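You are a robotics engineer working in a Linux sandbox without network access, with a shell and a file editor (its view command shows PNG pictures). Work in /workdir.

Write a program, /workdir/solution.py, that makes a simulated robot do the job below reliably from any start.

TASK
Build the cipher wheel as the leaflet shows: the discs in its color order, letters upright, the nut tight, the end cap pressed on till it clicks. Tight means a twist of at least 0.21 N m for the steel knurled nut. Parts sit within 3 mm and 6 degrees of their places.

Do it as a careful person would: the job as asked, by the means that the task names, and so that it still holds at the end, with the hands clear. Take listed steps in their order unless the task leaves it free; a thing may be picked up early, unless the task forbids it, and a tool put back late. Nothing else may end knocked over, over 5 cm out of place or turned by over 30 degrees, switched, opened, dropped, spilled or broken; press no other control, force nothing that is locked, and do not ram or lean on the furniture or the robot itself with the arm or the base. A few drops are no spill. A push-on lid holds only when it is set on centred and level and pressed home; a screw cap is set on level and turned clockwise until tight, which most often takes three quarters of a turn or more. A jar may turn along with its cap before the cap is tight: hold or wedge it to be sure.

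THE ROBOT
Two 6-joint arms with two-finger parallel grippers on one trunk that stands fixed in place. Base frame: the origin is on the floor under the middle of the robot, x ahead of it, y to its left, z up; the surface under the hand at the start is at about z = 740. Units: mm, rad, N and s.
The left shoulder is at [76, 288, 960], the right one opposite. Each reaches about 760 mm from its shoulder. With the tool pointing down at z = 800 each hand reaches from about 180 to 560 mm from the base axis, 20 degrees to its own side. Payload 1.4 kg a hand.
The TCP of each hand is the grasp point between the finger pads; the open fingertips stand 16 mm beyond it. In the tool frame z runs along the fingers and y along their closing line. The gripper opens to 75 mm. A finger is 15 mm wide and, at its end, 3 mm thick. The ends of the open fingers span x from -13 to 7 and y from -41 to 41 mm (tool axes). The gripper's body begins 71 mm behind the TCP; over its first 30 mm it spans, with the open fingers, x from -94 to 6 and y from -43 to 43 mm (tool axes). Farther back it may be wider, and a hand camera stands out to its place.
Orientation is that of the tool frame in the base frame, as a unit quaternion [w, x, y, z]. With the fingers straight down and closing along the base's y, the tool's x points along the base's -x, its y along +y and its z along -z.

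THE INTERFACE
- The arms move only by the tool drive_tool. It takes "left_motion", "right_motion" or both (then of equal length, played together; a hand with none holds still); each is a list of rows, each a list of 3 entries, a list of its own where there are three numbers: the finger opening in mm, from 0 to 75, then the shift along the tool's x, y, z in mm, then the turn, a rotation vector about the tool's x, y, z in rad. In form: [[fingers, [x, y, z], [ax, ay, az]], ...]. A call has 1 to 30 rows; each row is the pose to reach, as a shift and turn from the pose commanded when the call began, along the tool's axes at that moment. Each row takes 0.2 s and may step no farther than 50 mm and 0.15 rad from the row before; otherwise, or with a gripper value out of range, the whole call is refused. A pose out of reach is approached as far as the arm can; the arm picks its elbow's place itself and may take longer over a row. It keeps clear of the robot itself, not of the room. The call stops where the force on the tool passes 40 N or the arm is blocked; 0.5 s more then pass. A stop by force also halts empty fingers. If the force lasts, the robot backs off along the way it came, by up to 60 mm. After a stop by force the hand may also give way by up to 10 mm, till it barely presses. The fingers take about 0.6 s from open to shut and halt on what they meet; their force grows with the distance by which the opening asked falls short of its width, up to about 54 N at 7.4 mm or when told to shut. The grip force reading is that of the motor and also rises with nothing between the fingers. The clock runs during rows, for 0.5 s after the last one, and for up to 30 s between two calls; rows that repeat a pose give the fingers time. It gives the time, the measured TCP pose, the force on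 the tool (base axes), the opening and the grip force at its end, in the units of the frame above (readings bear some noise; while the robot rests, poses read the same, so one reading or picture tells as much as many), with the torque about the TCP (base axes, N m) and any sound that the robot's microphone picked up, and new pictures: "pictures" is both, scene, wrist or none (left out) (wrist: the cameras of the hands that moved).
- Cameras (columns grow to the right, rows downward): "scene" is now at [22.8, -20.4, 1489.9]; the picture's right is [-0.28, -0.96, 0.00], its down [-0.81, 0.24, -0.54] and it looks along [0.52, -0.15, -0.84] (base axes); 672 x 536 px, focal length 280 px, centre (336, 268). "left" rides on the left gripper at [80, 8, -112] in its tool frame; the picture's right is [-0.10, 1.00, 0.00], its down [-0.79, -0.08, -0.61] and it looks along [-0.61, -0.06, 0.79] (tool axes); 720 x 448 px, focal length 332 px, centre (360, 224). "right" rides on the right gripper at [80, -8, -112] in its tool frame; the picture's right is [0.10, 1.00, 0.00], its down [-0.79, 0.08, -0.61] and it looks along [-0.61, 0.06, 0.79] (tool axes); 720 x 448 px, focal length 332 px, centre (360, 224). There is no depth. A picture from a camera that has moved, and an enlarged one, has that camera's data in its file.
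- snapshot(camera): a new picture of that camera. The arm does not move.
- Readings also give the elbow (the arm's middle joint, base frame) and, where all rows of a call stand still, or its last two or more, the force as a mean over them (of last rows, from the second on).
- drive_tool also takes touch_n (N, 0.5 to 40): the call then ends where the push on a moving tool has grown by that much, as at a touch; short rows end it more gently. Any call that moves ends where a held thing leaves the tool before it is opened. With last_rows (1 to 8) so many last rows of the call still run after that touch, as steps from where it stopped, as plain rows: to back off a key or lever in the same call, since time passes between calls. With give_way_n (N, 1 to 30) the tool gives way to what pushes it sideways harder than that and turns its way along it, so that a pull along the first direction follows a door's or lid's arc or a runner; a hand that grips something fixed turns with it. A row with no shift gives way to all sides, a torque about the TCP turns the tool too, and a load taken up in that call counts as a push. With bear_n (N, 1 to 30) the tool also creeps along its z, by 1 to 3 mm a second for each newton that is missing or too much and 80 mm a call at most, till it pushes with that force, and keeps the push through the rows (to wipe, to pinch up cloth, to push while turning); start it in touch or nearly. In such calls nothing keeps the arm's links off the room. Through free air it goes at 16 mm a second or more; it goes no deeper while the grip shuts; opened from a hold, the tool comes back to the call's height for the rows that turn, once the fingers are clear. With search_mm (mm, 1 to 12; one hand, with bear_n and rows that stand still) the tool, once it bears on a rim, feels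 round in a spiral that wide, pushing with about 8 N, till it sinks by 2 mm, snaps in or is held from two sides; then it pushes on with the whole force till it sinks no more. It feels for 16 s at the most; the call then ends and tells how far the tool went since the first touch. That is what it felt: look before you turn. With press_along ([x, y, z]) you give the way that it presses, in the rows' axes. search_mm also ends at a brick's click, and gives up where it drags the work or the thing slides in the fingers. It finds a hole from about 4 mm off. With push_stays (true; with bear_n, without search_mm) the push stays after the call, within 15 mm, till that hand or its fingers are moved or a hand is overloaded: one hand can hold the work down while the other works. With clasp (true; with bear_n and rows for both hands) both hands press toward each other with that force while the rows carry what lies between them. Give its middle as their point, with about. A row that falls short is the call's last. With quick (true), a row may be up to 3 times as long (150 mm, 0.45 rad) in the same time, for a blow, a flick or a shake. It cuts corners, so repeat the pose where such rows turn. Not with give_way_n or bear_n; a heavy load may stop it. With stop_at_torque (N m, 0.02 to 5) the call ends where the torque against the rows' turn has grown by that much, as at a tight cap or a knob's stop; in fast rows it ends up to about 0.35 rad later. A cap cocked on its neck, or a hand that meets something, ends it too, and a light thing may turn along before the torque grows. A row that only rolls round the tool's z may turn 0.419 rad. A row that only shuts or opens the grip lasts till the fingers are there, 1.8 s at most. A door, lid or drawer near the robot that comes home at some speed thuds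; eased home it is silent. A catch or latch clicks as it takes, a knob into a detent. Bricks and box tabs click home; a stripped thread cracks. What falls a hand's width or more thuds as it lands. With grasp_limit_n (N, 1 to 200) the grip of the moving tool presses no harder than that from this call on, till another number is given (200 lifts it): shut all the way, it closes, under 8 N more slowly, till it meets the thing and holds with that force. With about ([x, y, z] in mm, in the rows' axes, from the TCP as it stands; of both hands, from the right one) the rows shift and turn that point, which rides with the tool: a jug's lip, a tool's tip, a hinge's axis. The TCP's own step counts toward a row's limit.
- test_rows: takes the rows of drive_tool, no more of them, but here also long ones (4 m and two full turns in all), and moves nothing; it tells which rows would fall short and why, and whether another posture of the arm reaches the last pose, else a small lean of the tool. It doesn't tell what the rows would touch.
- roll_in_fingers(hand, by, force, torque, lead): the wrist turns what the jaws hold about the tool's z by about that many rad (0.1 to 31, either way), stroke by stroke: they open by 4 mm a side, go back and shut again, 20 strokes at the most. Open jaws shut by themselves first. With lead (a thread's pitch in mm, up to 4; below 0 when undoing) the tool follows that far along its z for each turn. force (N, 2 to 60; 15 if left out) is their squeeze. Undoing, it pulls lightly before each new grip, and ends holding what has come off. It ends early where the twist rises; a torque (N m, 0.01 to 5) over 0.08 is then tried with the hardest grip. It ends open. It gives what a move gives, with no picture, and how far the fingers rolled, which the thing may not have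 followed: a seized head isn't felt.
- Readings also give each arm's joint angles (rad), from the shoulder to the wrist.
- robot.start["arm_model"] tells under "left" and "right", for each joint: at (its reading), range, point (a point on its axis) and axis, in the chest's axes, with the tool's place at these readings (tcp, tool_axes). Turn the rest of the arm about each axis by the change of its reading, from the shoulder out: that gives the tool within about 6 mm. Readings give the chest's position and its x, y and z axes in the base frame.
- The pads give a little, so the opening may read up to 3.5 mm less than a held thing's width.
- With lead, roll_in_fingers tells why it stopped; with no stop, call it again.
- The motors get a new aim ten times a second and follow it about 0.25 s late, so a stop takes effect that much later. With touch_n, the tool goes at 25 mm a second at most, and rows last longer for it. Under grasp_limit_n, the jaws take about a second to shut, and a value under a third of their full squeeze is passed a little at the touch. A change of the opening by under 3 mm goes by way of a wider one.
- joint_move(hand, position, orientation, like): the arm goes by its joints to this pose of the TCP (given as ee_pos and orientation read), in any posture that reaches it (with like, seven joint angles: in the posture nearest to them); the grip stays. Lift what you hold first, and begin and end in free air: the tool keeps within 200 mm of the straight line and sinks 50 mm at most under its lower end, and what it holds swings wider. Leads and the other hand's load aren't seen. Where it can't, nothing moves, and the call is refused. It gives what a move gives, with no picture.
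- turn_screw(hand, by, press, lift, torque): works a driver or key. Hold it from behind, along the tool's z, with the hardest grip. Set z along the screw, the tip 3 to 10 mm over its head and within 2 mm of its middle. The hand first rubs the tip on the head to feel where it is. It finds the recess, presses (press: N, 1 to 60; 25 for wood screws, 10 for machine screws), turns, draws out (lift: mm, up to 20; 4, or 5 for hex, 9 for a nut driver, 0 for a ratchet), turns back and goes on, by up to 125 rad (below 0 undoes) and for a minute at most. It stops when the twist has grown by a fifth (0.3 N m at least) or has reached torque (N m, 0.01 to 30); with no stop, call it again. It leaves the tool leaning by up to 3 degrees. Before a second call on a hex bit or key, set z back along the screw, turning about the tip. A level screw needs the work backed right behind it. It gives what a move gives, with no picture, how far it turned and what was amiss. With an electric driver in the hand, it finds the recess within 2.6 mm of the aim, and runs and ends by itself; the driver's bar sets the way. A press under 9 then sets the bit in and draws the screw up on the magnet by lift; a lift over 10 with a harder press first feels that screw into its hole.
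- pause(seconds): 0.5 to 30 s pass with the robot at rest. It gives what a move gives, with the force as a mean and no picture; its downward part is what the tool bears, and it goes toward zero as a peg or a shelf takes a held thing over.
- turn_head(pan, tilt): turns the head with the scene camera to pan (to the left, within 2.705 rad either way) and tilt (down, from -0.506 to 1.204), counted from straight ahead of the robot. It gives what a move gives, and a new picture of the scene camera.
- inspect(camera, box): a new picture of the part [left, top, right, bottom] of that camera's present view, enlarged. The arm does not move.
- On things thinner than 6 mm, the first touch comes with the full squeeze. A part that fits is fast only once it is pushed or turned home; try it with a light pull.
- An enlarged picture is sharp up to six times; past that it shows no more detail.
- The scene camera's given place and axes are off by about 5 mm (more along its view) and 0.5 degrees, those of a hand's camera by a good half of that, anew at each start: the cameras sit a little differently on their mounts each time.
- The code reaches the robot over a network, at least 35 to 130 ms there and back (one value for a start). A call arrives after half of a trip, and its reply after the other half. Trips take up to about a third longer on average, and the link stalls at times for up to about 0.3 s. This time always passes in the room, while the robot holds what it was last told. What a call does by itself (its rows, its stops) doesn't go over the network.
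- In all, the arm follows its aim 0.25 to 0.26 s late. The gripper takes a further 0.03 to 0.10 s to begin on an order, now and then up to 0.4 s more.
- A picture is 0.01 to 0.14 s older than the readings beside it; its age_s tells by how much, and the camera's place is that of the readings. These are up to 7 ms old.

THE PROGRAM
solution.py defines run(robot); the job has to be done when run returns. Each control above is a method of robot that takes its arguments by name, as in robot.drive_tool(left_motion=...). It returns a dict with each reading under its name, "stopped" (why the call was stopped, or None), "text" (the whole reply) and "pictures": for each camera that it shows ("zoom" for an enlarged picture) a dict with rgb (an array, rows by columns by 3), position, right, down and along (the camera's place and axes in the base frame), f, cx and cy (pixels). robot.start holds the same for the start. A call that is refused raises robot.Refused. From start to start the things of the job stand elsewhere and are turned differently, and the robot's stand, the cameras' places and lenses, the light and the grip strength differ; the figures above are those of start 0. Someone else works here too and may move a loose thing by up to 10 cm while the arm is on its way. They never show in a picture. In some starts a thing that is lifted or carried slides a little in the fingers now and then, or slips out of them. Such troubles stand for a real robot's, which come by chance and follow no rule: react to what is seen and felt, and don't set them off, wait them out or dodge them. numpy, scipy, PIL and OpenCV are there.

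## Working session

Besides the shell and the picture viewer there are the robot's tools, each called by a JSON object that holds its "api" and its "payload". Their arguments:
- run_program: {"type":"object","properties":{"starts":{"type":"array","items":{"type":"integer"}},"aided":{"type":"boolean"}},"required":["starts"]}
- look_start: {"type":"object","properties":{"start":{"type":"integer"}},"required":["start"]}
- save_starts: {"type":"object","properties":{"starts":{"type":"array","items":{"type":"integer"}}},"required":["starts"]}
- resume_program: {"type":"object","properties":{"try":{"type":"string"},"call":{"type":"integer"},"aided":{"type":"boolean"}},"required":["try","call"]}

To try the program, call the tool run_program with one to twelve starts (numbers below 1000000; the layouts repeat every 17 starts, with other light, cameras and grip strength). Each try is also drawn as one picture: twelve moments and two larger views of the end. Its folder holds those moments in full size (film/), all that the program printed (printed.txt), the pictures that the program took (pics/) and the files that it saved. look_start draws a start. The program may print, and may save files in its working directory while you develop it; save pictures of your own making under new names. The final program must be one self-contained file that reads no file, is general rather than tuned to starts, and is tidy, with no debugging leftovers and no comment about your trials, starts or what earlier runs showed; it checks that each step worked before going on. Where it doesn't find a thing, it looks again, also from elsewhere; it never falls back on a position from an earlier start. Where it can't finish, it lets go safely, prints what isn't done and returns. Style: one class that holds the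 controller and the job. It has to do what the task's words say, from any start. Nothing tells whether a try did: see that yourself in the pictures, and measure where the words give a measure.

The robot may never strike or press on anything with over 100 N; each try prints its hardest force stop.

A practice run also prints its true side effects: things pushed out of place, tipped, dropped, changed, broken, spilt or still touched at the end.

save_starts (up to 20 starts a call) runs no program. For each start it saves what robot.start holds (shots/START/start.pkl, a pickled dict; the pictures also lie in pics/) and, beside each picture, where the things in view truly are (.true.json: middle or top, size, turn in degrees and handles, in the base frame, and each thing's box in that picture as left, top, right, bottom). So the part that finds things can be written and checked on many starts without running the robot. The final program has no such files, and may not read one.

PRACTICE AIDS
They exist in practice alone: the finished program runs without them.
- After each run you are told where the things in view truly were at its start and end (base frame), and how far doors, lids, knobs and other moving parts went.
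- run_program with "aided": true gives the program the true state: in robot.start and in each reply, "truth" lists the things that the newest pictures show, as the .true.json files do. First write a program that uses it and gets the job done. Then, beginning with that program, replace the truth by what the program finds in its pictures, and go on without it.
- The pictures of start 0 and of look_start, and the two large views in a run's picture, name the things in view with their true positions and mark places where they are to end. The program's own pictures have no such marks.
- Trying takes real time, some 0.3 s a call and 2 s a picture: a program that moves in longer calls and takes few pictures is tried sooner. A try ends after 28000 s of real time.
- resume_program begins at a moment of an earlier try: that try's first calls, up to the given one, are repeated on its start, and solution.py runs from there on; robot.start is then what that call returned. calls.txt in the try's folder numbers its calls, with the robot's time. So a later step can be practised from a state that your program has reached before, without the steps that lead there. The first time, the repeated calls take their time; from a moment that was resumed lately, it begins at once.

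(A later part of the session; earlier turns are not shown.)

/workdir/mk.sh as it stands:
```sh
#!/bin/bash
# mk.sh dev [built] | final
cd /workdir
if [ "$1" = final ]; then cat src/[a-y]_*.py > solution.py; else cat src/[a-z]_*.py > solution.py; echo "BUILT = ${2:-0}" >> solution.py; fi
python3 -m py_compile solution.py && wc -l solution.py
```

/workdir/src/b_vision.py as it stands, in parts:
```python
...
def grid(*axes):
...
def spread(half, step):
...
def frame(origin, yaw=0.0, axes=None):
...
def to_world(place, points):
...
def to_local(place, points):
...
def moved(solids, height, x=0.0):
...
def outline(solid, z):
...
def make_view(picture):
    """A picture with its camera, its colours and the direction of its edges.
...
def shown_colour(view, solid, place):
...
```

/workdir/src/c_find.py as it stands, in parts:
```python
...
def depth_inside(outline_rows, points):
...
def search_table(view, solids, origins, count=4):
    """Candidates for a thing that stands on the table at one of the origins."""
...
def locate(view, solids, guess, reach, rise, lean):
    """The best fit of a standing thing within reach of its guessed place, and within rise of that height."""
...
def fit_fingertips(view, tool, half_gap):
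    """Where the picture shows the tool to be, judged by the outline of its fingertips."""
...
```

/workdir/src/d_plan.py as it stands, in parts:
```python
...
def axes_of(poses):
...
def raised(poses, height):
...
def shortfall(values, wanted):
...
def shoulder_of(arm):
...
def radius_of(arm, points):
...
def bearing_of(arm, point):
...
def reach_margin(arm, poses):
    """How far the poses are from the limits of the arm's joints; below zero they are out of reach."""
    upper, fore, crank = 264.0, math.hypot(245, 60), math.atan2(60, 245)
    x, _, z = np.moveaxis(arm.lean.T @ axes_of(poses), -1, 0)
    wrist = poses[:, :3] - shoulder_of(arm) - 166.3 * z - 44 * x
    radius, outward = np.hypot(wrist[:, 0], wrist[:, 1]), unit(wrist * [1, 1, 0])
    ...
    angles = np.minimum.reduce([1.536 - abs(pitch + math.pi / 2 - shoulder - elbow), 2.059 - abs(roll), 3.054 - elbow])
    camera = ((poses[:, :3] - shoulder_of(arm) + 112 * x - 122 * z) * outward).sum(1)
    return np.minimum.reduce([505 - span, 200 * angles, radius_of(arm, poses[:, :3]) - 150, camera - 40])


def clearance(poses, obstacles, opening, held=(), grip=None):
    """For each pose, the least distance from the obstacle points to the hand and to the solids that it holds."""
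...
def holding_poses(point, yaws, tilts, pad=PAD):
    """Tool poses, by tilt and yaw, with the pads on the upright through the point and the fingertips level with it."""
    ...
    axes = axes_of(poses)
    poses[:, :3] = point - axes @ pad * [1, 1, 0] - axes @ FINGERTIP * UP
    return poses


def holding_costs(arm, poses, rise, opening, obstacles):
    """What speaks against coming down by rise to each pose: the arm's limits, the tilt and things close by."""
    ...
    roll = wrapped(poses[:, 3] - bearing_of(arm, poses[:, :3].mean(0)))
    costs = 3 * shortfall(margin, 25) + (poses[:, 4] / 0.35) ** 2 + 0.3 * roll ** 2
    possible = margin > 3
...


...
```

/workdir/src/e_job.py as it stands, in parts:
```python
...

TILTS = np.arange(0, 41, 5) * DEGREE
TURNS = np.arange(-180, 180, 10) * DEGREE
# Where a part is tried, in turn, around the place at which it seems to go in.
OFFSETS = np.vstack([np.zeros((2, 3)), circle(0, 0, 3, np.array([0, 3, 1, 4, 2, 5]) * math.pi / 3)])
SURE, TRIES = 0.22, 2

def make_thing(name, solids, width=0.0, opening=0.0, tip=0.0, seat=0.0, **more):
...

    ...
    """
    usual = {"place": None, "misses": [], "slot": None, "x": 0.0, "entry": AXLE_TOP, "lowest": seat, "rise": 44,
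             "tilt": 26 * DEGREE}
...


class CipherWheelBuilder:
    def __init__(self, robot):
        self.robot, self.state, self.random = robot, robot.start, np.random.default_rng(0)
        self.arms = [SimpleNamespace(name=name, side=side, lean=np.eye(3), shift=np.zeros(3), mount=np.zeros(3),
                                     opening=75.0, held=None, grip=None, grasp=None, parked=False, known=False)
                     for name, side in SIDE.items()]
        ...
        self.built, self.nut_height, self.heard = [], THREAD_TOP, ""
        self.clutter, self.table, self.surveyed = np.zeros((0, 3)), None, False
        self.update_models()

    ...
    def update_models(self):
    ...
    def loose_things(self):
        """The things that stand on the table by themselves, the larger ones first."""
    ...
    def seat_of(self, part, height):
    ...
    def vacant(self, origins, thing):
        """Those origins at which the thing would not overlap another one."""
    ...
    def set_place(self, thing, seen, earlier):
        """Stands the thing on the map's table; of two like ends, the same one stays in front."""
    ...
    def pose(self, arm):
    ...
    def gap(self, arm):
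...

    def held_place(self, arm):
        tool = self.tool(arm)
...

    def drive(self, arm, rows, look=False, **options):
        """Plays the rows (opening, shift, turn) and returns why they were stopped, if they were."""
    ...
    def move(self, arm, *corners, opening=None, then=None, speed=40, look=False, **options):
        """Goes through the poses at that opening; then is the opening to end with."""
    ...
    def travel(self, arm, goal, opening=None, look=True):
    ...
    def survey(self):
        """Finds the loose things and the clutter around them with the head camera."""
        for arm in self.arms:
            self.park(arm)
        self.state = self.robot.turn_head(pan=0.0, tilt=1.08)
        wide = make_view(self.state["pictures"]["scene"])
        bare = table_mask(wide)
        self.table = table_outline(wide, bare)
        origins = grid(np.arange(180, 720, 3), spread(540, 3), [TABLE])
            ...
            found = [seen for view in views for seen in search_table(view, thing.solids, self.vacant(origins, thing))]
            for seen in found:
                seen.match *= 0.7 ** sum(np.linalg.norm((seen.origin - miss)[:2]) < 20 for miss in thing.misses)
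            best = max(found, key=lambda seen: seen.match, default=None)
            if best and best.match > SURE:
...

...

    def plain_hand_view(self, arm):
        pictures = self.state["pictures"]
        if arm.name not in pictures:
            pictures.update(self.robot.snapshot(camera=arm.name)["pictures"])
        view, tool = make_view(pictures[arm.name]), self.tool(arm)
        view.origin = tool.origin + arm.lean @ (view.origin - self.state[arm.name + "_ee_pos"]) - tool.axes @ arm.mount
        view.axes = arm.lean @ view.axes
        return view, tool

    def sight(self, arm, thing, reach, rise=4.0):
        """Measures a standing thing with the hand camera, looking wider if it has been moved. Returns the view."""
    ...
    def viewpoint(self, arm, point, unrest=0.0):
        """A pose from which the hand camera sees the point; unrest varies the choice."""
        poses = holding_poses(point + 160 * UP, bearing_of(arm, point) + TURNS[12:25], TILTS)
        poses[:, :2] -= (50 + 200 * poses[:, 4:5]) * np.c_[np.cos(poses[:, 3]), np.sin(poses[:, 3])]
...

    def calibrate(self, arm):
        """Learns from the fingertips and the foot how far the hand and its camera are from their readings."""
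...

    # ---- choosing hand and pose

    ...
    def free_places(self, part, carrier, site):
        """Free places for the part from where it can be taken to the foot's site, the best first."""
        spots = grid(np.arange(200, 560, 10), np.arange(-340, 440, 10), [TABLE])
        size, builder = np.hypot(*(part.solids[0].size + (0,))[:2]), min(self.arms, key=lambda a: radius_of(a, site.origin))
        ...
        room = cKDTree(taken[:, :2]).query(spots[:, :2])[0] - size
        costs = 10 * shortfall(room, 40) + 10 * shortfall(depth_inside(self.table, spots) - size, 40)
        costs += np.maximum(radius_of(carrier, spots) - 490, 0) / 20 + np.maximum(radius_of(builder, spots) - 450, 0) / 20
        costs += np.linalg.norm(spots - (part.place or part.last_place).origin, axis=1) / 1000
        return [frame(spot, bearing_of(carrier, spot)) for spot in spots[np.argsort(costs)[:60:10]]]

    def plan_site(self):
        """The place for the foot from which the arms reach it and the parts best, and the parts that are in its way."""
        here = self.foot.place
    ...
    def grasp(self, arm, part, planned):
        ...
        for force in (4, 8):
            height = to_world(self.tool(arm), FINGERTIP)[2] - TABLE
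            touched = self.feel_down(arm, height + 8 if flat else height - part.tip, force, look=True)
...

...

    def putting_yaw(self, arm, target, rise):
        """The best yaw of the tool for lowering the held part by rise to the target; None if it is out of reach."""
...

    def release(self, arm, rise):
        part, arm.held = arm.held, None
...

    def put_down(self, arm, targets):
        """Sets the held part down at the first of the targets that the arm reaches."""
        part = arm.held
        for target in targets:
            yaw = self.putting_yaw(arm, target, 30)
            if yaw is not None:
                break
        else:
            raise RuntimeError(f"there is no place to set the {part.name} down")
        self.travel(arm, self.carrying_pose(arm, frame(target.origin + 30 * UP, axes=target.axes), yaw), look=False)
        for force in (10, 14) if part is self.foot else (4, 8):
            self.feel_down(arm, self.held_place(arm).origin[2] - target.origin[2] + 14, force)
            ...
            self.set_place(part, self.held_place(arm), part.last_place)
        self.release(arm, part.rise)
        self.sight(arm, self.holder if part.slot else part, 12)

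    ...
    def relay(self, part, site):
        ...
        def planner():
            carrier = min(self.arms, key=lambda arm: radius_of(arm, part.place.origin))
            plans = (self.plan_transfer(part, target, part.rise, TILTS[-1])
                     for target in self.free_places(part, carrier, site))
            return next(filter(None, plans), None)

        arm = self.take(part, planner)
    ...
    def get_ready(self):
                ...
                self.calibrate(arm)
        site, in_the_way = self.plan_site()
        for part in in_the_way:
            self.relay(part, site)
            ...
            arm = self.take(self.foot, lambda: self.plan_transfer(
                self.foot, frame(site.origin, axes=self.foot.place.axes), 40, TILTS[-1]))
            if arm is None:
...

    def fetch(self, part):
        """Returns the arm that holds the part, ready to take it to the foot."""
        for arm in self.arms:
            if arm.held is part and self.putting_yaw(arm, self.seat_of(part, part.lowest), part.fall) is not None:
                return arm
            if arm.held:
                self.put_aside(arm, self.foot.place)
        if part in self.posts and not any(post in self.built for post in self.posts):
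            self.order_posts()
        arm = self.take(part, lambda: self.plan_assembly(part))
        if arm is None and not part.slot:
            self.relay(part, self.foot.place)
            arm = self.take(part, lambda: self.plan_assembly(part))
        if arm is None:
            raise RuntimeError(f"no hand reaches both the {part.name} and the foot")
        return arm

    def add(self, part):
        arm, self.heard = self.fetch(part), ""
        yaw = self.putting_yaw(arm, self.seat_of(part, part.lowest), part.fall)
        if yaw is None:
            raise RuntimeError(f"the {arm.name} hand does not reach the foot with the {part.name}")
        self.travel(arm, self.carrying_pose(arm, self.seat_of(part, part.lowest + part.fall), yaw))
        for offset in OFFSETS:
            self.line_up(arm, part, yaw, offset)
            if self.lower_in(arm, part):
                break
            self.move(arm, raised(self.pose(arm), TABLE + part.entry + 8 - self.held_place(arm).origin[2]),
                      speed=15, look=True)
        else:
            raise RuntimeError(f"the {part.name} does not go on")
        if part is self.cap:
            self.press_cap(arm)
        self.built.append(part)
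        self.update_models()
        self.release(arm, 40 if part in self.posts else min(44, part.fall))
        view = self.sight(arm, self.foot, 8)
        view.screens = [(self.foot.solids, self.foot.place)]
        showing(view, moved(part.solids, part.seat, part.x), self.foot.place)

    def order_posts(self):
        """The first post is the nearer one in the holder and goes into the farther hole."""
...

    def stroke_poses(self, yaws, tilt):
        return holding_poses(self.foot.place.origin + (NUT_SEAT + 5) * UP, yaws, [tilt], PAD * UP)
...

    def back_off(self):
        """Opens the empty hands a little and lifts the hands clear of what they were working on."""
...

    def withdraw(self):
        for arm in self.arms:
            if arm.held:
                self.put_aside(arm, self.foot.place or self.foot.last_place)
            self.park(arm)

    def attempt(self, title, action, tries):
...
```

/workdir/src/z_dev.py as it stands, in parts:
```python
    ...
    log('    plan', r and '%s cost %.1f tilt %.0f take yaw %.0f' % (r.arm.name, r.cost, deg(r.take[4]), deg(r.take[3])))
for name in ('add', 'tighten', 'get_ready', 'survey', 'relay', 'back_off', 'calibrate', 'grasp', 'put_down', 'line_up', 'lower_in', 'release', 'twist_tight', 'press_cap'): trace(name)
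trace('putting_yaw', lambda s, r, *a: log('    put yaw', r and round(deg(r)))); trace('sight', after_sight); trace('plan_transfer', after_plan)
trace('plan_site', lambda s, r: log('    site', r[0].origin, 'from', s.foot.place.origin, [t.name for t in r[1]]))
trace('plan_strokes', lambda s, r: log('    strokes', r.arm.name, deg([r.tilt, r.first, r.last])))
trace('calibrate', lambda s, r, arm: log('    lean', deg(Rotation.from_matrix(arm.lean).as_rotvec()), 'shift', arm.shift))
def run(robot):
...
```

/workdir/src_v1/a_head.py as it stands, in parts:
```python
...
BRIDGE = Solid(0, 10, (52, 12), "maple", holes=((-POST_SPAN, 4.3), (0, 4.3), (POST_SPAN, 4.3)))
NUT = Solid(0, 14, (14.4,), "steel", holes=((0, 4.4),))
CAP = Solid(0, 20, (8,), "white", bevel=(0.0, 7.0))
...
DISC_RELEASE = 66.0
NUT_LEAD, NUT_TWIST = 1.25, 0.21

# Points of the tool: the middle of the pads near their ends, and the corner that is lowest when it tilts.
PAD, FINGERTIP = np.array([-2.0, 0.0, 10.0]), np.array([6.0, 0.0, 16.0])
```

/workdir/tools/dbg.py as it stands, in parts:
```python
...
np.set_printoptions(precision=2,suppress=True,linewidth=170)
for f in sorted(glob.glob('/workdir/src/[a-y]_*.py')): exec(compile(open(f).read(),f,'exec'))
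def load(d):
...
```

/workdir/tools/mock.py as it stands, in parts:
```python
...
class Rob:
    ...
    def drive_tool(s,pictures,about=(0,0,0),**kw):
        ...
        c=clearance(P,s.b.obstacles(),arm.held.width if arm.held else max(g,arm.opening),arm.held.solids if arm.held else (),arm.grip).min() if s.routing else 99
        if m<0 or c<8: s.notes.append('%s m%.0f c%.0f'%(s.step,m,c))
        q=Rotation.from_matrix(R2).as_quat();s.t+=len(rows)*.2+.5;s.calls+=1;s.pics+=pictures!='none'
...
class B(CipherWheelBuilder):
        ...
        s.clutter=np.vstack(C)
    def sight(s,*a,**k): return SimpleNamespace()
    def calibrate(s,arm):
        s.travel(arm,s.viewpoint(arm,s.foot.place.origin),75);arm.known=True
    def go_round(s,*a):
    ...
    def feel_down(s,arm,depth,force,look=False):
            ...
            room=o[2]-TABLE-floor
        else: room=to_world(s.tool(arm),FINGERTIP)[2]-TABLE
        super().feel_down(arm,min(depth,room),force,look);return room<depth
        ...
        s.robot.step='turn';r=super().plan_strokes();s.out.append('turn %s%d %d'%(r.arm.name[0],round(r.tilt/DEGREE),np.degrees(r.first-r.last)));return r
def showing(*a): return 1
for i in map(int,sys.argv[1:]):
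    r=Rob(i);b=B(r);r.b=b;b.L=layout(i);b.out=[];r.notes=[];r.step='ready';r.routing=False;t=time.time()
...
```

```bash
cd /workdir && cat > tools/ed.py <<'EOF'
A,B,C,D,E,Z=['/workdir/src/'+f for f in ('a_head.py','b_vision.py','c_find.py','d_plan.py','e_job.py','z_dev.py')]
def sub(f,a,b):
    s=open(f).read(); assert s.count(a)==1,(f,s.count(a),a); open(f,'w').write(s.replace(a,b))
def between(f,a,b,new):
    s=open(f).read(); i=s.index(a); j=s.index(b,i+1); open(f,'w').write(s[:i]+new+s[j:])
EOF
python3 - <<'EOF'
exec(open('/workdir/tools/ed.py').read())
sub(A,'NUT = Solid(0, 14, (14.4,)','NUT = Solid(3.4, 14, (14.4,)')
sub(A,'''# Points of the tool: the middle of the pads near their ends, and the corner that is lowest when it tilts.
PAD, FINGERTIP = np.array([-2.0, 0.0, 10.0]), np.array([6.0, 0.0, 16.0])''','''# Points of the tool: the middle of the pads near their ends, the ends' corners, and corners of the open hand.
PAD = np.array([-2.0, 0.0, 10.0])
FINGERTIPS = np.array([[6.0, 0.0, 16.0], [-8.0, 0.0, 16.0]])
HAND = np.array([(x, sign * y, z) for sign in (-1, 1) for x, y, z in (
    (7, 41, 16), (7, 49, -14), (7, 62, -47), (7, 62, -66), (-45, 62, -47), (-94, 45, -71), (112, 32, -98))], float)
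# The front and the top of the robot's stand.
STAND_FRONT, STAND_TOP = 166.0, 856.0''')
sub(D,'''    x, _, z = np.moveaxis(arm.lean.T @ axes_of(poses), -1, 0)
''','''    axes = arm.lean.T @ axes_of(poses)
    x, _, z = np.moveaxis(axes, -1, 0)
''')
sub(D,'''"""How far the poses are from the limits of the arm's joints; below zero they are out of reach."""''','''"""How far the poses are from the joints' limits and from the robot's body; below zero they are out of reach."""''')
sub(D,'''    camera = ((poses[:, :3] - shoulder_of(arm) + 112 * x - 122 * z) * outward).sum(1)
    return np.minimum.reduce([505 - span, 200 * angles, radius_of(arm, poses[:, :3]) - 150, camera - 40])''',
'''    hand = poses[:, None, :3] + HAND @ np.swapaxes(axes, 1, 2)
    stand = (hand - arm.shift - [STAND_FRONT, 0, STAND_TOP])[..., [0, 2]].max(2).min(1)
    column = np.maximum(((hand - shoulder_of(arm)) * outward[:, None]).sum(2) - 55, hand[..., 2] - 1030).min(1)
    return np.minimum.reduce([505 - span, 200 * angles, radius_of(arm, poses[:, :3]) - 150, stand, column])''')
sub(D,'''    poses[:, :3] = point - axes @ pad * [1, 1, 0] - axes @ FINGERTIP * UP
''','''    poses[:, :3] = point - axes @ pad * [1, 1, 0] - (axes[:, 2] @ FINGERTIPS.T).min(1)[:, None] * UP
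''')
sub(E,"TILTS = np.arange(0, 41, 5) * DEGREE","TILTS = np.arange(-10, 41, 5) * DEGREE")
sub(E,"mount=np.zeros(3),","camera=None,")
sub(E,", parked=False, known=False)",", parked=False)")
sub(E,"self.surveyed = np.zeros((0, 3)), None, False","self.surveyed, self.calibrated = np.zeros((0, 3)), None, False, False")
sub(E,'''    def held_place(self, arm):''','''    def tip_height(self, arm):
        return to_world(self.tool(arm), FINGERTIPS)[:, 2].min() - TABLE

    def held_place(self, arm):''')
s=open(E).read().replace("to_world(self.tool(arm), FINGERTIP)[2] - TABLE","self.tip_height(arm)"); open(E,'w').write(s)
between(E,"    def plain_hand_view(self, arm):","    def sight(",'''    def plain_hand_view(self, arm):
        pictures = self.state["pictures"]
        if arm.name not in pictures:
            pictures.update(self.robot.snapshot(camera=arm.name)["pictures"])
        view, tool = make_view(pictures[arm.name]), self.tool(arm)
        if arm.camera:
            view.origin, view.axes = to_world(tool, arm.camera.origin), tool.axes @ arm.camera.axes
        return view, tool

''')
between(E,"    def calibrate(self, arm):","    # ---- choosing hand",'''    def measure_errors(self, arm):
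        """Finds the camera's place by the fingertips, and returns the arm's lean and shift as judged by the foot."""
        for attempt in range(3):
            self.travel(arm, self.viewpoint(arm, self.foot.place.origin, 3 * attempt), 75)
            view, tool = self.plain_hand_view(arm)
            tips = fit_fingertips(view, tool, self.gap(arm) / 2)
            if tips.quality < 0.5:
                continue
            arm.camera = frame(to_local(frame(tips.origin, axes=tool.axes), view.origin), axes=tool.axes.T @ view.axes)
            view = self.hand_view(arm)
            plate = locate(view, [PLATE], self.foot.place, 45, 16, 4 * DEGREE)
            seen = locate(view, self.foot.solids, plate, 8, 8, 3 * DEGREE)
            if seen.match > 1.5 * SURE:
                lean = self.foot.place.axes @ seen.axes.T
                return lean, self.foot.place.origin - tool.origin - lean @ (seen.origin - tool.origin)
        raise RuntimeError(f"the {arm.name} camera does not show the foot and the fingertips")

    def calibrate(self):
        """Brings both hands into line with the head's map. That counts only if the foot has stayed put meanwhile."""
        before = self.foot.place
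        errors = [self.measure_errors(arm) for arm in self.arms]
        self.survey()
        corners = outline(PLATE, 0)[0]
        if not self.foot.place or abs(to_world(self.foot.place, corners) - to_world(before, corners)).max() > 5:
            raise RuntimeError("the foot has been moved")
        for arm, (lean, shift) in zip(self.arms, errors):
            arm.lean, arm.shift = lean, shift
        self.calibrated = True

''')
sub(E,'''        for arm in self.arms:
            if arm.held:
                self.put_aside(arm, self.foot.place or self.foot.last_place)
            if not arm.known:
                self.calibrate(arm)
''','''        self.empty_hands()
        if not self.calibrated:
            self.calibrate()
''')
sub(E,'''    def withdraw(self):
        for arm in self.arms:
            if arm.held:
                self.put_aside(arm, self.foot.place or self.foot.last_place)
            self.park(arm)
''','''    def empty_hands(self):
        for arm in self.arms:
            if arm.held:
                self.put_aside(arm, self.foot.place or self.foot.last_place)

    def withdraw(self):
        self.empty_hands()
        for arm in self.arms:
            self.park(arm)
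''')
sub(E,"bearing_of(arm, point) + TURNS[12:25], TILTS)","bearing_of(arm, point) + spread(60, 10) * DEGREE, TILTS[TILTS >= 0])")
between(E,"    def stroke_poses(self, yaws, tilt):","    def back_off(self):",'''    def stroke_poses(self, yaws, tilts):
        return holding_poses(self.foot.place.origin + (NUT_SEAT + 5) * UP, yaws, tilts, PAD * UP)

    def plan_strokes(self):
        """The arm, tilt and range of yaws that turn the nut fastest."""
        best = SimpleNamespace(time=np.inf)
        obstacles = self.obstacles(self.foot)
        for arm in self.arms:
            yaws = bearing_of(arm, self.foot.place.origin) + spread(100, 5) * DEGREE
            for tilt in STROKE_TILTS:
                poses = self.stroke_poses(yaws, [tilt])
                runs, count = ndimage.label((reach_margin(arm, poses) > 5) & (clearance(poses, obstacles, 44) > 8))
                for run in range(1, count + 1):
                    span = yaws[runs == run]
                    time = 3.5 / (np.ptp(span) + 1e-3) + (2.8 if tilt else 1.0) + tilt + 0.1 * arm.parked
                    if time < best.time and np.ptp(span) > 0.5:
                        best = SimpleNamespace(time=time, arm=arm, tilt=tilt, first=span[-1], last=span[0])
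        if best.time == np.inf:
            raise RuntimeError("no hand can turn the nut")
        return best

    def turn_about_axle(self, plan, angle, opening, **options):
        axis = self.tool(plan.arm).axes.T @ UP if plan.tilt else -UP
        angles = np.linspace(0, angle, math.ceil(abs(angle) / (0.14 if plan.tilt else 0.4)) + 1)
        rows = [(opening, np.zeros(3), axis * turn) for turn in angles]
        return self.drive(plan.arm, rows, about=(PAD * UP).tolist(), **options)

    def open_round_nut(self, plan, yaw):
        """Opens the fingers, turns them back to the yaw and centres them on the nut."""
        self.turn_about_axle(plan, yaw - self.pose(plan.arm)[3], 44, look=True)
        self.sight(plan.arm, self.foot, 6)
        self.move(plan.arm, self.stroke_poses([yaw], [plan.tilt])[0])

    def tighten(self):
        """Runs the nut down in strokes with a light grip, then twists it tight with a hard one."""
        plan = self.plan_strokes()
        arm = plan.arm
        poses = self.stroke_poses(np.linspace(plan.last, plan.first, 9), STROKE_TILTS)
        entry = poses[holding_costs(arm, poses, 30, 44, self.obstacles(self.foot)).argmin()]
        self.travel(arm, raised(entry, 30), 50)
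        self.sight(arm, self.foot, 14)
        self.move(arm, self.stroke_poses([entry[3]], [entry[4]])[0], speed=15)
        self.move(arm, self.stroke_poses([entry[3]], [plan.tilt])[0], speed=25)
        for _ in range(round(9 * 2 * math.pi / (plan.first - plan.last))):
            self.open_round_nut(plan, plan.first)
            stopped = self.turn_about_axle(plan, plan.last - plan.first, 0, grasp_limit_n=12, stop_at_torque=0.12)
            descent = NUT_LEAD * (plan.first - self.pose(arm)[3]) / (2 * math.pi)
            self.nut_height = max(NUT_SEAT, self.nut_height - descent)
            self.update_models()
            if (stopped or self.nut_height == NUT_SEAT) and self.twist_tight(plan):
                break
        else:
            raise RuntimeError("the nut does not get tight")
        self.set_fingers(arm, 44)
        self.move(arm, self.stroke_poses([self.pose(arm)[3]], [entry[4]])[0], speed=25)
        self.move(arm, raised(self.pose(arm), 30), speed=25, look=True)
        view = self.sight(arm, self.foot, 8)
        for height in np.arange(NUT_SEAT - 2, THREAD_TOP + 1, 1.0):
            showing(view, moved([NUT], height), self.foot.place)

    def twist_tight(self, plan):
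        """Twists the nut in small steps, leaning on it so that the foot stays put. Tells whether it is tight."""
        arm, twists = plan.arm, []
        self.open_round_nut(plan, min(plan.first, plan.last + 2.2))
        self.set_fingers(arm, 0, grasp_limit_n=200)
        self.move(arm, raised(self.pose(arm), -10), speed=10)
        while self.pose(arm)[3] > plan.last + 0.05 and len(twists) < 30:
            axis = self.tool(arm).axes.T @ UP
            self.drive(arm, [(0, np.zeros(3), -0.08 * axis)] * 3, about=(PAD * UP).tolist())
            twists.append(self.state[arm.name + "_moment"][2])
            if len(twists) >= 3 and np.median(twists[-3:]) > NUT_TWIST + WRIST_FRICTION + 0.08:
                tight = True
                break
        else:
            tight = False
        self.move(arm, raised(self.pose(arm), 10), speed=10)
        return tight

''')
sub(E,"TURNS = np.arange","STROKE_TILTS = np.arange(0, 31, 5) * DEGREE\nTURNS = np.arange")
sub(A,"NUT_LEAD, NUT_TWIST = 1.25, 0.21","NUT_LEAD = 1.25\n# In N m: the twist that counts as tight, and what the wrist's friction adds to its reading.\nNUT_TWIST, WRIST_FRICTION = 0.21, 0.07")
sub(Z,"trace('calibrate', lambda s, r, arm: log('    lean', deg(Rotation.from_matrix(arm.lean).as_rotvec()), 'shift', arm.shift))","trace('measure_errors', lambda s, r, arm: log('    lean', deg(Rotation.from_matrix(r[0]).as_rotvec()), 'shift', r[1]))")
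sub('/workdir/tools/mock.py',"""    def calibrate(s,arm):
        s.travel(arm,s.viewpoint(arm,s.foot.place.origin),75);arm.known=True""","""    def measure_errors(s,arm):
        s.travel(arm,s.viewpoint(arm,s.foot.place.origin),75);return np.eye(3),np.zeros(3)""")
sub('/workdir/tools/mock.py',"to_world(s.tool(arm),FINGERTIP)[2]-TABLE","s.tip_height(arm)")
EOF
cat > tools/body2.py <<'EOF'
exec(open('/workdir/tools/dbg.py').read())
arm=SimpleNamespace(side=-1,lean=np.eye(3),shift=np.zeros(3))
d=np.load('dev/body.npy'); err=[]
for p in d:
    P=np.tile(p,(300,1)); P[:,0]=np.arange(330,30,-1); m=reach_margin(arm,P)
    ok=np.nonzero(m>0)[0]
    if not len(ok): continue
    k=ok[0]; bad=np.nonzero(m[k:]<0)[0]; x=P[k+bad[0],0] if len(bad) else 30
    err.append(x-p[0])
    if x-p[0]<-4: print(p[:3],np.degrees(p[3:5]),x)
print(np.percentile(err,[0,10,50,90,100]))
EOF
python3 tools/body2.py; ./mk.sh dev
```

```text
[ 214. -420.  810.] [50.  0.] 208.0
[ 245. -300.  757.] [100.   0.] 234.0
[ 238. -300.  810.] [100.   0.] 213.0
[ 246. -200.  757.] [100.   0.] 234.0
[ 215. -200.  810.] [-50.   0.] 208.0
[ 215. -200.  810.] [50.  0.] 208.0
[ 239. -200.  810.] [100.   0.] 213.0
[ 246. -100.  757.] [100.   0.] 234.0
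[ 215. -100.  810.] [-50.   0.] 208.0
[ 215. -100.  810.] [50.  0.] 208.0
[ 239. -100.  810.] [100.   0.] 213.0
[  54. -100.  930.] [100.   0.] 30
[  54. -100.  990.] [100.   0.] 30
[246.   0. 757.] [100.   0.] 234.0
[217.   0. 810.] [-50.   0.] 208.0
[217.   0. 810.] [50.  0.] 208.0
[241.   0. 810.] [100.   0.] 213.0
[210.   0. 870.] [100.   0.] 205.0
[ 88.   0. 930.] [0. 0.] 30
[ 51.   0. 930.] [100.   0.] 30
[245. 100. 757.] [100.   0.] 234.0
[217. 100. 810.] [-50.   0.] 208.0
[218. 100. 810.] [50.  0.] 208.0
[240. 100. 810.] [100.   0.] 213.0
[ 230. -420.  870.] [-50.  25.] 221.0
[ 239. -300.  757.] [100.  25.] 230.0
[ 272. -300.  870.] [ 0. 25.] 257.0
[ 239. -200.  757.] [100.  25.] 230.0
[ 241. -100.  757.] [100.  25.] 230.0
[  54. -100.  930.] [ 0. 25.] 30
[  54. -100.  990.] [ 0. 25.] 30
[241.   0. 757.] [100.  25.] 230.0
[129.   0. 930.] [ 0. 25.] 30
[ 52.   0. 930.] [50. 25.] 30
[ 51.   0. 930.] [100.  25.] 30
[129.   0. 990.] [ 0. 25.] 30
[ 52.   0. 990.] [50. 25.] 30
[ 51.   0. 990.] [100.  25.] 30
[240. 100. 757.] [100.  25.] 230.0
[ 36. 100. 930.] [ 0. 25.] 30
[ 77. 100. 930.] [50. 25.] 30
[ 77. 100. 990.] [50. 25.] 30
[-99.  -21.    1.   72.2 143. ]
1456 solution.py
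```

```bash
cd /workdir && python3 - <<'EOF'
exec(open('/workdir/tools/ed.py').read())
sub(A,"(7, 41, 16), (7, 49, -14), (7, 62, -47), (7, 62, -66), (-45, 62, -47), (-94, 45, -71), (112, 32, -98))], float)",
"(7, 42, 16), (-13, 42, 16), (7, 50, -14), (-28, 50, -14), (7, 62, -28), (-60, 64, -28), (-94, 64, -66),\n    (112, 32, -98), (112, 32, -140))], float)")
sub(D,"    return np.minimum.reduce([505 - span, 200 * angles, radius_of(arm, poses[:, :3]) - 150, stand, column])","    near = np.minimum(radius_of(arm, poses[:, :3]) - 150, poses[:, 0] - arm.shift[0] - 135)\n    return np.minimum.reduce([505 - span, 200 * angles, near, stand, column])")
EOF
python3 tools/body2.py | tail -8; (timeout 550 python3 tools/mock.py 1 2 4 6 8 9 10 11 12 > view/m1.txt 2>&1 &) ; timeout 550 python3 tools/mock.py 13 15 16 0 3 5 7 14 | grep -v "is built"; sleep 25; grep -v "is built" view/m1.txt
```

```text
[ 241. -100.  757.] [100.  25.] 236.0
[241.   0. 757.] [100.  25.] 236.0
[ -5.   -2.   21.   82.1 143. ]
13 sim 386 calls 211 pics 96 cpu 41 site [567.  57.]->[360. -70.] ora:R0/1 foo:L25/5 blu:R5/1 yel:L15/2 red:L15/1 whi:L25/4 pur:L15/3 ora:R5/3 tea:L15/4 fir:R20/5 sec:R30/5 bri:R-10/3 nut:L-5/2 turn r0 200 end:R-5/1 ['blue disc m7 c-4']
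15 sim 412 calls 188 pics 88 cpu 32 site [437. -24.]->[437. -24.] blu:R10/2 yel:L-10/2 red:R10/1 whi:R15/1 pur:R20/4 ora:R10/3 tea:L20/4 fir:R5/2 sec:R0/1 bri:R-10/3 nut:R10/1 turn r5 199 end:L-10/3 []
16 sim 441 calls 204 pics 90 cpu 36 site [458.   3.]->[458.   3.] blu:R-10/2 yel:L20/2 red:L-10/2 whi:R20/3 pur:L20/4 ora:L20/4 tea:L-10/4 fir:R25/5 sec:R10/2 bri:L-10/4 nut:L-10/2 turn l15 160 end:L-10/2 ['first post m2 c0', 'first post m21 c1']
0 sim 377 calls 209 pics 96 cpu 36 site [ 563. -113.]->[420. -30.] red:R0/1 foo:R20/3 blu:R10/1 yel:L20/2 red:R10/1 whi:R10/1 pur:L20/4 ora:R10/3 tea:L15/4 fir:R5/2 sec:R5/2 bri:R-5/3 nut:R-10/3 turn r0 200 end:R10/2 []
3 sim 397 calls 256 pics 116 cpu 29 site [553.  46.]->[490. 150.] tea:L0/1 foo:L25/3 blu:L20/2 yel:L10/1 red:L15/2 whi:R15/2 whi:L10/1 pur:L10/2 ora:L-10/7 tea:L10/3 fir:L15/3 sec:L10/2 bri:L10/3 nut:L15/1 turn l0 70 end:L10/2 []
5 sim 333 calls 188 pics 88 cpu 32 site [388.  23.]->[388.  23.] blu:R-5/2 yel:L5/1 red:L5/0 whi:L15/1 pur:L5/2 ora:L5/2 tea:L5/2 fir:R15/3 sec:R10/2 bri:L-5/3 nut:L5/0 turn l0 200 end:L5/1 []
7 sim 406 calls 251 pics 111 cpu 32 site [472.   4.]->[410.  10.] bri:L0/1 foo:L15/1 blu:R10/1 yel:L10/1 red:L10/1 whi:R10/1 pur:R25/6 ora:R10/3 tea:L10/3 fir:R20/5 sec:R25/4 bri:L10/4 nut:L20/2 turn l0 75 end:L10/1 ['first post m3 c5']
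14 sim 388 calls 209 pics 96 cpu 33 site [615. -14.]->[430. -50.] bri:L0/1 foo:R40/9 blu:R10/1 yel:L20/3 red:L20/2 whi:R15/2 pur:L20/4 ora:R10/3 tea:L25/6 fir:R20/4 sec:R20/4 bri:L20/6 nut:L20/3 turn r0 200 end:R25/5 []
1 sim 320 calls 180 pics 88 cpu 29 site [358. 106.]->[358. 106.] blu:L5/1 yel:L5/0 red:L-10/1 whi:L-5/1 pur:L5/2 ora:L5/2 tea:L5/2 fir:L20/3 sec:L0/2 bri:L-10/4 nut:L-5/1 turn l0 200 end:L-10/1 []
2 sim 424 calls 262 pics 112 cpu 39 site [548. -35.]->[420. -20.] whi:R15/6 foo:R25/3 blu:R10/0 yel:L15/2 red:L15/1 whi:R15/6 pur:L25/6 ora:R10/3 tea:L15/4 fir:R25/6 sec:R30/5 bri:R25/6 nut:L15/2 turn r0 70 end:L15/3 ['ready m77 c6', 'ready m17 c6', 'white disc m63 c3']
4 sim 310 calls 178 pics 88 cpu 25 site [403. 101.]->[403. 101.] blu:L-10/2 yel:L5/0 red:L5/0 whi:L10/1 pur:L0/2 ora:L5/2 tea:L-10/3 fir:L25/6 sec:L20/3 bri:L-5/9 nut:L0/0 turn l0 200 end:L-5/1 []
6 sim 438 calls 200 pics 92 cpu 37 site [520.  -5.]->[450.  10.] foo:R25/4 blu:R-10/2 yel:L15/2 red:L15/1 whi:L20/2 pur:L15/3 ora:R20/5 tea:L15/4 fir:R20/7 sec:R-5/3 bri:L15/8 nut:L-10/5 turn l10 200 end:L-5/2 []
8 sim 469 calls 217 pics 100 cpu 52 site [567. -45.]->[430. -30.] bri:R10/1 foo:R30/4 blu:R20/2 yel:L20/2 red:R5/2 whi:R-10/55 pur:L30/6 pur:R10/2 ora:R5/59 tea:R20/4 fir:R25/5 sec:R30/6 bri:R5/3 nut:L20/2 turn r5 200 end:L-10/3 ['white disc m23 c-15', 'white disc m21 c-5', 'orange disc m59 c-22', 'orange disc m8 c-13']
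9 sim 383 calls 238 pics 107 cpu 33 site [477.   2.]->[410.  10.] foo:L15/2 blu:L15/2 yel:L10/1 red:L10/1 whi:R-10/3 pur:L10/3 ora:L10/3 tea:L10/3 fir:R15/3 sec:R10/2 bri:L10/4 nut:L10/1 turn l0 75 end:L10/1 ['blue disc m16 c7']
10 sim 460 calls 211 pics 96 cpu 42 site [485.  -5.]->[420. -10.] bri:R5/29 foo:R20/2 blu:R10/1 yel:L15/2 red:L15/1 whi:R-10/3 pur:L15/3 ora:R-10/5 tea:L15/4 fir:R10/3 sec:R15/2 bri:R5/27 nut:L20/4 turn l10 200 end:L-5/2 ['ready m66 c-5', 'blue disc m31 c5', 'bridge m62 c-5', 'bridge m7 c7']
11 sim 337 calls 186 pics 88 cpu 29 site [391. -45.]->[391. -45.] blu:R5/1 yel:R10/1 red:R10/1 whi:R5/1 pur:L15/3 ora:R0/3 tea:L15/4 fir:R0/1 sec:R10/2 bri:R-5/2 nut:R-10/1 turn r0 200 end:R0/3 ['first post m3 c-0']
```

```bash
cd /workdir && python3 - <<'EOF'
exec(open('/workdir/tools/ed.py').read())
sub(D,"costs = 3 * shortfall(margin, 25) + (poses[:, 4] / 0.35) ** 2 + 0.3 * roll ** 2","costs = 3 * shortfall(margin, 25) + (poses[:, 4] / np.where(poses[:, 4] < 0, 0.12, 0.35)) ** 2 + 0.3 * roll ** 2")
sub('/workdir/tools/mock.py',"        if m<0 or c<8: s.notes.append('%s m%.0f c%.0f'%(s.step,m,c))","""        if m<0 or c<8 and 'post' not in s.step:
            O=s.b.obstacles();args=(arm.held.width if arm.held else max(g,arm.opening),arm.held.solids if arm.held else (),arm.grip)
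            k=clearance(P,O,*args).argmin();O=O[np.linalg.norm(O-P[k,:3],axis=1)<260];o=O[np.argmin([clearance(P[k:k+1],q[None],*args)[0] for q in O])]
            s.notes.append('%s m%.0f c%.0f row %d/%d at %s obs %s'%(s.step,m,c,k,len(P),P[k]*[1,1,1,57,57,57],o))""")
EOF
(timeout 550 python3 tools/mock.py 2 9 > view/m1.txt 2>&1 &) ; timeout 550 python3 tools/mock.py 13 10 | grep -v "is built"; sleep 3; grep -v "is built" view/m1.txt; awk '/== 10/,/== 11/' view/layouts.txt | cut -c1-90
```

```text
13 sim 383 calls 210 pics 96 cpu 44 site [567.  57.]->[360. -70.] ora:R0/1 foo:L25/5 blu:R5/1 yel:L15/2 red:L15/1 whi:L25/4 pur:L15/3 ora:R5/3 tea:L15/4 fir:R20/5 sec:R30/5 bri:L15/5 nut:L15/1 turn r0 200 end:R0/2 ['blue disc m7 c-4 row 0/18 at [358. -51. 866. -26.  24.   0.] obs [357. -69. 880.]']
10 sim 446 calls 207 pics 96 cpu 41 site [485.  -5.]->[420. -10.] bri:R5/29 foo:R20/2 blu:R10/1 yel:L15/2 red:L15/1 whi:R20/3 pur:L15/3 ora:R15/5 tea:L15/4 fir:R10/3 sec:R15/2 bri:R5/27 nut:L20/4 turn l10 200 end:L15/2 ['ready m66 c-5 row 10/11 at [ 427. -201.  789.   15.    5.    0.] obs [ 428. -242.  932.]', 'blue disc m31 c5 row 1/12 at [381.  17. 879.  48.  18.  -0.] obs [419.  -7. 880.]', 'bridge m46 c-5 row 13/15 at [ 427. -201.  802.   15.    5.    0.] obs [ 428. -242.  932.]', 'bridge m7 c6 row 0/18 at [ 427. -188.  799.   17.    5.   -0.] obs [ 423. -242.  920.]']
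== 10 [303.4, 138.8, 962.0] [305.6, -135.9, 1013.0] [-0.07, 1.047] [0.0, 0.2, 960.1]
    blue cipher disc [359.0, 86.0, 746.0] [48.0, 48.0, 12.0] 117.0 0 [740.0, 752.0] 
    brass post [510.0, -181.0, 799.0] [14.0, 14.0, 106.0] 84.0 0 [745.0, 852.0] 
    brass post [515.0, -133.0, 799.0] [14.0, 14.0, 106.0] 84.0 0 [745.0, 852.0] 
    brass thumb nut [405.0, 348.0, 747.0] [25.0, 25.0, 14.0] 90.0 0 [740.0, 754.0] 
    brass thumb nut [425.0, 294.0, 747.0] [25.0, 25.0, 14.0] 90.0 0 [740.0, 754.0] 
    green iron foot [485.0, -5.0, 810.0] [120.0, 80.0, 141.0] -90.0 0 [740.0, 881.0] 
    letter block [480.0, 340.0, 756.0] [20.0, 24.0, 31.0] -87.0 0 [740.0, 771.0] 
    maple bridge [363.0, -25.0, 745.0] [104.0, 24.0, 10.0] -132.0 0 [740.0, 750.0] 
    orange cipher disc [366.0, -170.0, 746.0] [48.0, 48.0, 12.0] -14.0 0 [740.0, 752.0] 
    purple cipher disc [548.0, 133.0, 746.0] [48.0, 48.0, 12.0] -15.0 0 [740.0, 752.0] 
    red cipher disc [440.0, 115.0, 746.0] [48.0, 48.0, 12.0] -176.0 0 [740.0, 752.0] 
    steel knurled nut [557.0, 56.0, 747.0] [30.0, 30.0, 14.0] -90.0 0 [740.0, 754.0] 
    teal cipher disc [370.0, 179.0, 746.0] [48.0, 48.0, 12.0] 171.0 0 [740.0, 752.0] 
    white cipher disc [441.0, -136.0, 746.0] [48.0, 48.0, 12.0] -129.0 0 [740.0, 752.0] 
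    white end cap [365.0, 251.0, 750.0] [16.0, 16.0, 20.0] -178.0 0 [740.0, 760.0] 
    yellow cipher disc [545.0, 228.0, 746.0] [48.0, 48.0, 12.0] -164.0 0 [740.0, 752.0] 
== 11 [324.8, 79.1, 962.8] [315.8, -235.6, 963.1] [-0.141, 1.14] [-0.1, -0.1, 960.0]grep: view/m1.txt: binary file matches
```

```bash
cd /workdir && cat > tools/neg.py <<'EOF'
exec(open('/workdir/tools/dbg.py').read())
b=CipherWheelBuilder(SimpleNamespace(start={}))
order=[*b.discs,*b.posts,b.bridge,b.nut,b.cap]
for run in sys.argv[1:]:
    es=[e for e in loadviews('runs/'+run) if e.name=='showing']
    xs=[e.args[0][0].x for e in es[7:9]]; b.posts[0].x,b.posts[1].x=xs
    out=[]
    for k,e in enumerate(es[:12]):
        view=mkview(e); place=e.args[1]; r=[]
        for kk in (k,k+1):
            if kk>=len(order): continue
            b.built=order[:kk+1]; b.nut_height=NUT_SEAT if kk==11 else THREAD_TOP; b.update_models(); p=order[kk]
            view.screens=[(b.foot.solids,place)]; s=moved(p.solids,p.seat,p.x)
            sh=showing(view,s,place); view.screens=[]
            r.append('%.2f/%.1f'%(sh,shown_colour(view,s[0],place)))
        out.append(order[k].name[:3]+' '+' '.join(r))
    print(run,' | '.join(out))
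EOF
python3 tools/neg.py 016_start22 016_start34 016_start24
```

```text
016_start22 blu 0.59/1.0 0.33/0.0 | yel 0.78/1.0 0.37/0.0 | red 0.68/1.0 0.31/0.0 | whi 0.69/1.0 0.25/0.0 | pur 0.70/1.0 0.28/0.0 | ora 0.66/0.7 0.29/0.0 | tea 0.74/0.8 0.00/0.3 | fir 0.46/0.3 0.00/0.0 | sec 0.50/1.0 0.03/0.0 | bri 0.61/1.0 -0.04/0.0 | nut 0.51/1.0 0.09/1.0 | end 0.72/1.0
016_start34 blu 0.64/0.9 0.35/0.0 | yel 0.75/0.7 0.31/0.0 | red 0.61/0.8 0.27/0.0 | whi 0.68/0.9 0.17/0.0 | pur 0.67/0.7 0.18/0.3 | ora 0.51/0.7 0.23/0.0 | tea 0.72/0.7 -0.02/0.3 | fir 0.37/0.5 0.00/0.0 | sec 0.37/0.5 0.06/0.1 | bri 0.69/0.9 -0.05/0.0 | nut 0.55/1.0 0.09/0.2 | end 0.54/1.0
016_start24 blu 0.68/0.9 0.37/0.0 | yel 0.77/1.0 0.39/0.0 | red 0.69/1.0 0.37/0.0 | whi 0.65/1.0 0.33/0.0 | pur 0.71/1.0 0.18/0.3 | ora 0.53/0.8 0.15/0.1 | tea 0.69/0.8 -0.19/0.1 | fir 0.40/0.0 0.00/0.0 | sec 0.48/1.0 -0.15/0.1 | bri 0.71/1.0 0.04/0.0 | nut 0.62/1.0 0.05/1.0 | end 0.74/1.0
```

```bash
cd /workdir && python3 - <<'EOF'
exec(open('/workdir/tools/ed.py').read())
sub(E,'''usual = {"place": None, "misses": [],''','''usual = {"place": None, "last_place": None, "misses": [],''')
sub(E,'''        self.state = self.robot.turn_head(pan=0.0, tilt=1.08)
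''','''        pan = 0.0 if self.table is None or self.foot.place else self.random.uniform(-0.3, 0.3)
        self.state = self.robot.turn_head(pan=pan, tilt=1.08)
''')
sub(E,'''            for seen in found:
                seen.match *= 0.7 ** sum(np.linalg.norm((seen.origin - miss)[:2]) < 20 for miss in thing.misses)
''','''            if place:
                found.append(SimpleNamespace(origin=place.origin, axes=place.axes, match=1.5 * SURE))
            for seen in found:
                doubts = sum(np.linalg.norm((seen.origin - miss)[:2]) < 20 for miss in thing.misses)
                seen.match *= 0.6 ** (doubts + bool(place and np.linalg.norm(seen.origin - place.origin) > 130))
''')
sub(E,'''    def measure_errors(self, arm):''','''    def look_at(self, point, unrest=0.0):
        """Takes the nearer hand's camera to where it sees the point, and returns that arm."""
        arm = min(self.arms, key=lambda arm: radius_of(arm, point))
        self.travel(arm, self.viewpoint(arm, point, unrest), 75)
        return arm

    def require(self, thing):
        """Searches the table with the hand cameras for a thing that the head has not found."""
        points = grid([300, 460], [-200, 0, 200, 360], [TABLE])
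        if thing.last_place:
            points = points[np.argsort(np.linalg.norm(points - thing.last_place.origin, axis=1))]
        for point in points:
            if thing.place:
                return
            view = self.hand_view(self.look_at(point))
            origins = self.vacant(point + grid(spread(170, 3), spread(170, 3), [0]), thing)
            best = max(search_table(view, thing.solids, origins), key=lambda seen: seen.match, default=None)
            if best and best.match > 2 * SURE:
                self.set_place(thing, best, None)
        if not thing.place:
            raise RuntimeError(f"the {thing.name} is not to be seen")

    def confirm_seated(self, part, arm=None):
        """Looks, from more than one side if need be, whether the part sits on the foot, and notes it if so."""
        self.built.append(part)
        self.update_models()
        solids, seated = moved(part.solids, part.seat, part.x), False
        try:
            for look in range(3):
                arm = arm if arm and not look else self.look_at(self.foot.place.origin + 60 * UP, 3 * look)
                view = self.sight(arm, self.foot, 14 if look else 8)
                view.screens = [(self.foot.solids, self.foot.place)]
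                colour = shown_colour(view, solids[0], self.foot.place) if part in self.discs else 1
                seated = showing(view, solids, self.foot.place) * colour > SURE
                if seated:
                    break
        finally:
            if not seated:
                self.built.remove(part)
                self.update_models()
        return seated

    def measure_errors(self, arm):''')
between(E,"    def putting_yaw(self, arm, target, rise):","    def release(",'''    def plan_putting(self, arm, target, rise):
        """The best yaw of the tool for lowering the held part by rise to the target; None if it is out of reach."""
        now = self.pose(arm)[3]
        yaws = [now] if arm.held is self.foot else bearing_of(arm, target.origin) + TURNS
        poses = np.array([self.carrying_pose(arm, target, yaw) for yaw in yaws])
        costs = holding_costs(arm, poses, rise, arm.held.width + 12, self.obstacles()) + 0.1 * abs(poses[:, 3] - now)
        if costs.min() == np.inf:
            return None
        return SimpleNamespace(cost=costs.min(), yaw=poses[costs.argmin(), 3], target=target)

''')
sub(E,'''        """Sets the held part down at the first of the targets that the arm reaches."""
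        part = arm.held
        for target in targets:
            yaw = self.putting_yaw(arm, target, 30)
            if yaw is not None:
                break
        else:
            raise RuntimeError(f"there is no place to set the {part.name} down")
        self.travel(arm, self.carrying_pose(arm, frame(target.origin + 30 * UP, axes=target.axes), yaw), look=False)
''','''        """Sets the held part down at the first of the targets that suits the arm."""
        part = arm.held
        plan = first_good(self.plan_putting(arm, target, 30) for target in targets)
        if plan is None:
            raise RuntimeError(f"there is no place to set the {part.name} down")
        target = plan.target
        self.travel(arm, raised(self.carrying_pose(arm, target, plan.yaw), 30), look=False)
''')
sub(E,"        self.release(arm, part.rise)\n","        self.release(arm, 62 if part is self.foot else part.rise)\n")
sub(E,"axes=self.foot.place.axes), 40, TILTS[-1]))","axes=self.foot.place.axes), 62, TILTS[-1]))")
sub(E,'''            plans = (self.plan_transfer(part, target, part.rise, TILTS[-1])
                     for target in self.free_places(part, carrier, site))
            return next(filter(None, plans), None)
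''','''            return first_good(self.plan_transfer(part, target, part.rise, TILTS[-1])
                              for target in self.free_places(part, carrier, site))
''')
sub(E,'''class CipherWheelBuilder:''','''def first_good(plans):
    """The first of the plans that costs little, or else the cheapest; None if there is none."""
    tried = []
    for plan in filter(None, plans):
        tried.append(plan)
        if plan.cost < 6:
            break
    return min(tried, key=lambda plan: plan.cost, default=None)


class CipherWheelBuilder:''')
sub(E,'''        costs = 10 * shortfall(room, 40) + 10 * shortfall(depth_inside(self.table, spots) - size, 40)
''','''        headroom = cKDTree(taken).query(spots + 130 * UP)[0]
        costs = 10 * (shortfall(room, 40) + shortfall(headroom, 90) + shortfall(depth_inside(self.table, spots) - size, 40))
''')
sub(E,'''        costs += np.linalg.norm(spots - (part.place or part.last_place).origin, axis=1) / 1000
        return [frame(spot, bearing_of(carrier, spot)) for spot in spots[np.argsort(costs)[:60:10]]]''',
'''        costs += np.linalg.norm(spots - (part.place or part.last_place).origin, axis=1) / 1000
        for _ in range(6):
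            spot = spots[costs.argmin()]
            costs[np.linalg.norm(spots - spot, axis=1) < 40] = np.inf
            yield frame(spot, bearing_of(carrier, spot))''')
sub(E,"np.arange(200, 560, 10), np.arange(-340, 440, 10)","np.arange(260, 560, 10), np.arange(-340, 440, 10)")
between(E,"    def fetch(self, part):","    def order_posts(self):",'''    def fetch(self, part):
        """Returns the arm that holds the part, ready to take it to the foot."""
        for arm in self.arms:
            if arm.held is part and self.plan_putting(arm, self.seat_of(part, part.lowest), part.fall):
                return arm
        self.empty_hands()
        self.require(self.holder if part.slot else part)
        if part in self.posts and not any(post in self.built for post in self.posts):
            self.order_posts()
        arm = self.take(part, lambda: self.plan_assembly(part))
        if arm is None and not part.slot:
            self.relay(part, self.foot.place)
            arm = self.take(part, lambda: self.plan_assembly(part))
        if arm is None:
            raise RuntimeError(f"no hand reaches both the {part.name} and the foot")
        return arm

    def add(self, part):
        lost = part.last_place and not (part.place or part.slot or any(arm.held for arm in self.arms))
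        if lost and self.confirm_seated(part):
            return
        arm, self.heard = self.fetch(part), ""
        plan = self.plan_putting(arm, self.seat_of(part, part.lowest), part.fall)
        if plan is None:
            raise RuntimeError(f"the {arm.name} hand does not reach the foot with the {part.name}")
        self.travel(arm, raised(self.carrying_pose(arm, plan.target, plan.yaw), part.fall))
        for offset in OFFSETS:
            self.line_up(arm, part, plan.yaw, offset)
            if self.lower_in(arm, part):
                break
            self.move(arm, raised(self.pose(arm), TABLE + part.entry + 8 - self.held_place(arm).origin[2]),
                      speed=15, look=True)
        else:
            raise RuntimeError(f"the {part.name} does not go on")
        if part is self.cap:
            self.press_cap(arm)
        self.release(arm, max(40, part.fall - 6))
        if not self.confirm_seated(part, arm):
            raise RuntimeError(f"the {part.name} is not seen in its place")

''')
sub(E,'''                    self.survey()
                    self.surveyed = True
''','''                    self.survey()
                    if not (self.foot.place or any(arm.held is self.foot for arm in self.arms)):
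                        raise RuntimeError("the foot is not to be seen")
                    self.surveyed = True
''')
sub(E,'''        site, in_the_way = self.plan_site()
''','''        for thing in self.loose_things():
            self.require(thing)
        site, in_the_way = self.plan_site()
''')
sub(E,"SURE, TRIES = 0.22, 2","SURE, TRIES = 0.22, 4")
sub(Z,"trace('putting_yaw', lambda s, r, *a: log('    put yaw', r and round(deg(r))));","trace('plan_putting', lambda s, r, *a: log('    put yaw', r and (round(deg(r.yaw)), round(float(r.cost), 1))));")
sub(Z,"'twist_tight', 'press_cap')","'twist_tight', 'press_cap', 'confirm_seated', 'look_at')")
M='/workdir/tools/mock.py'
sub(M,"def showing(*a): return 1","def showing(*a): return 1\ndef shown_colour(*a): return 1")
EOF
./mk.sh dev; (timeout 550 python3 tools/mock.py 2 > view/m2.txt 2>&1 &) ; timeout 550 python3 tools/mock.py 13 | grep -v "is built"; sleep 3; cat view/m2.txt
```

```text
1521 solution.py
13 sim 382 calls 208 pics 96 cpu 29 site [567.  57.]->[360. -70.] ora:R0/1 foo:L25/5 blu:R5/1 yel:L15/2 red:L15/1 whi:L25/4 pur:L15/3 ora:R5/3 tea:L15/4 fir:R20/5 sec:R30/5 bri:L15/5 nut:L15/1 turn r0 200 end:R0/2 []
The cipher wheel is built.
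2 sim 423 calls 259 pics 112 cpu 29 site [548. -35.]->[420. -20.] whi:R20/3 foo:R25/3 blu:R10/0 yel:L15/2 red:L15/1 whi:R20/3 pur:L25/6 ora:R10/3 tea:L15/4 fir:R25/6 sec:R30/5 bri:R25/6 nut:L15/2 turn r0 70 end:L15/3 []
```

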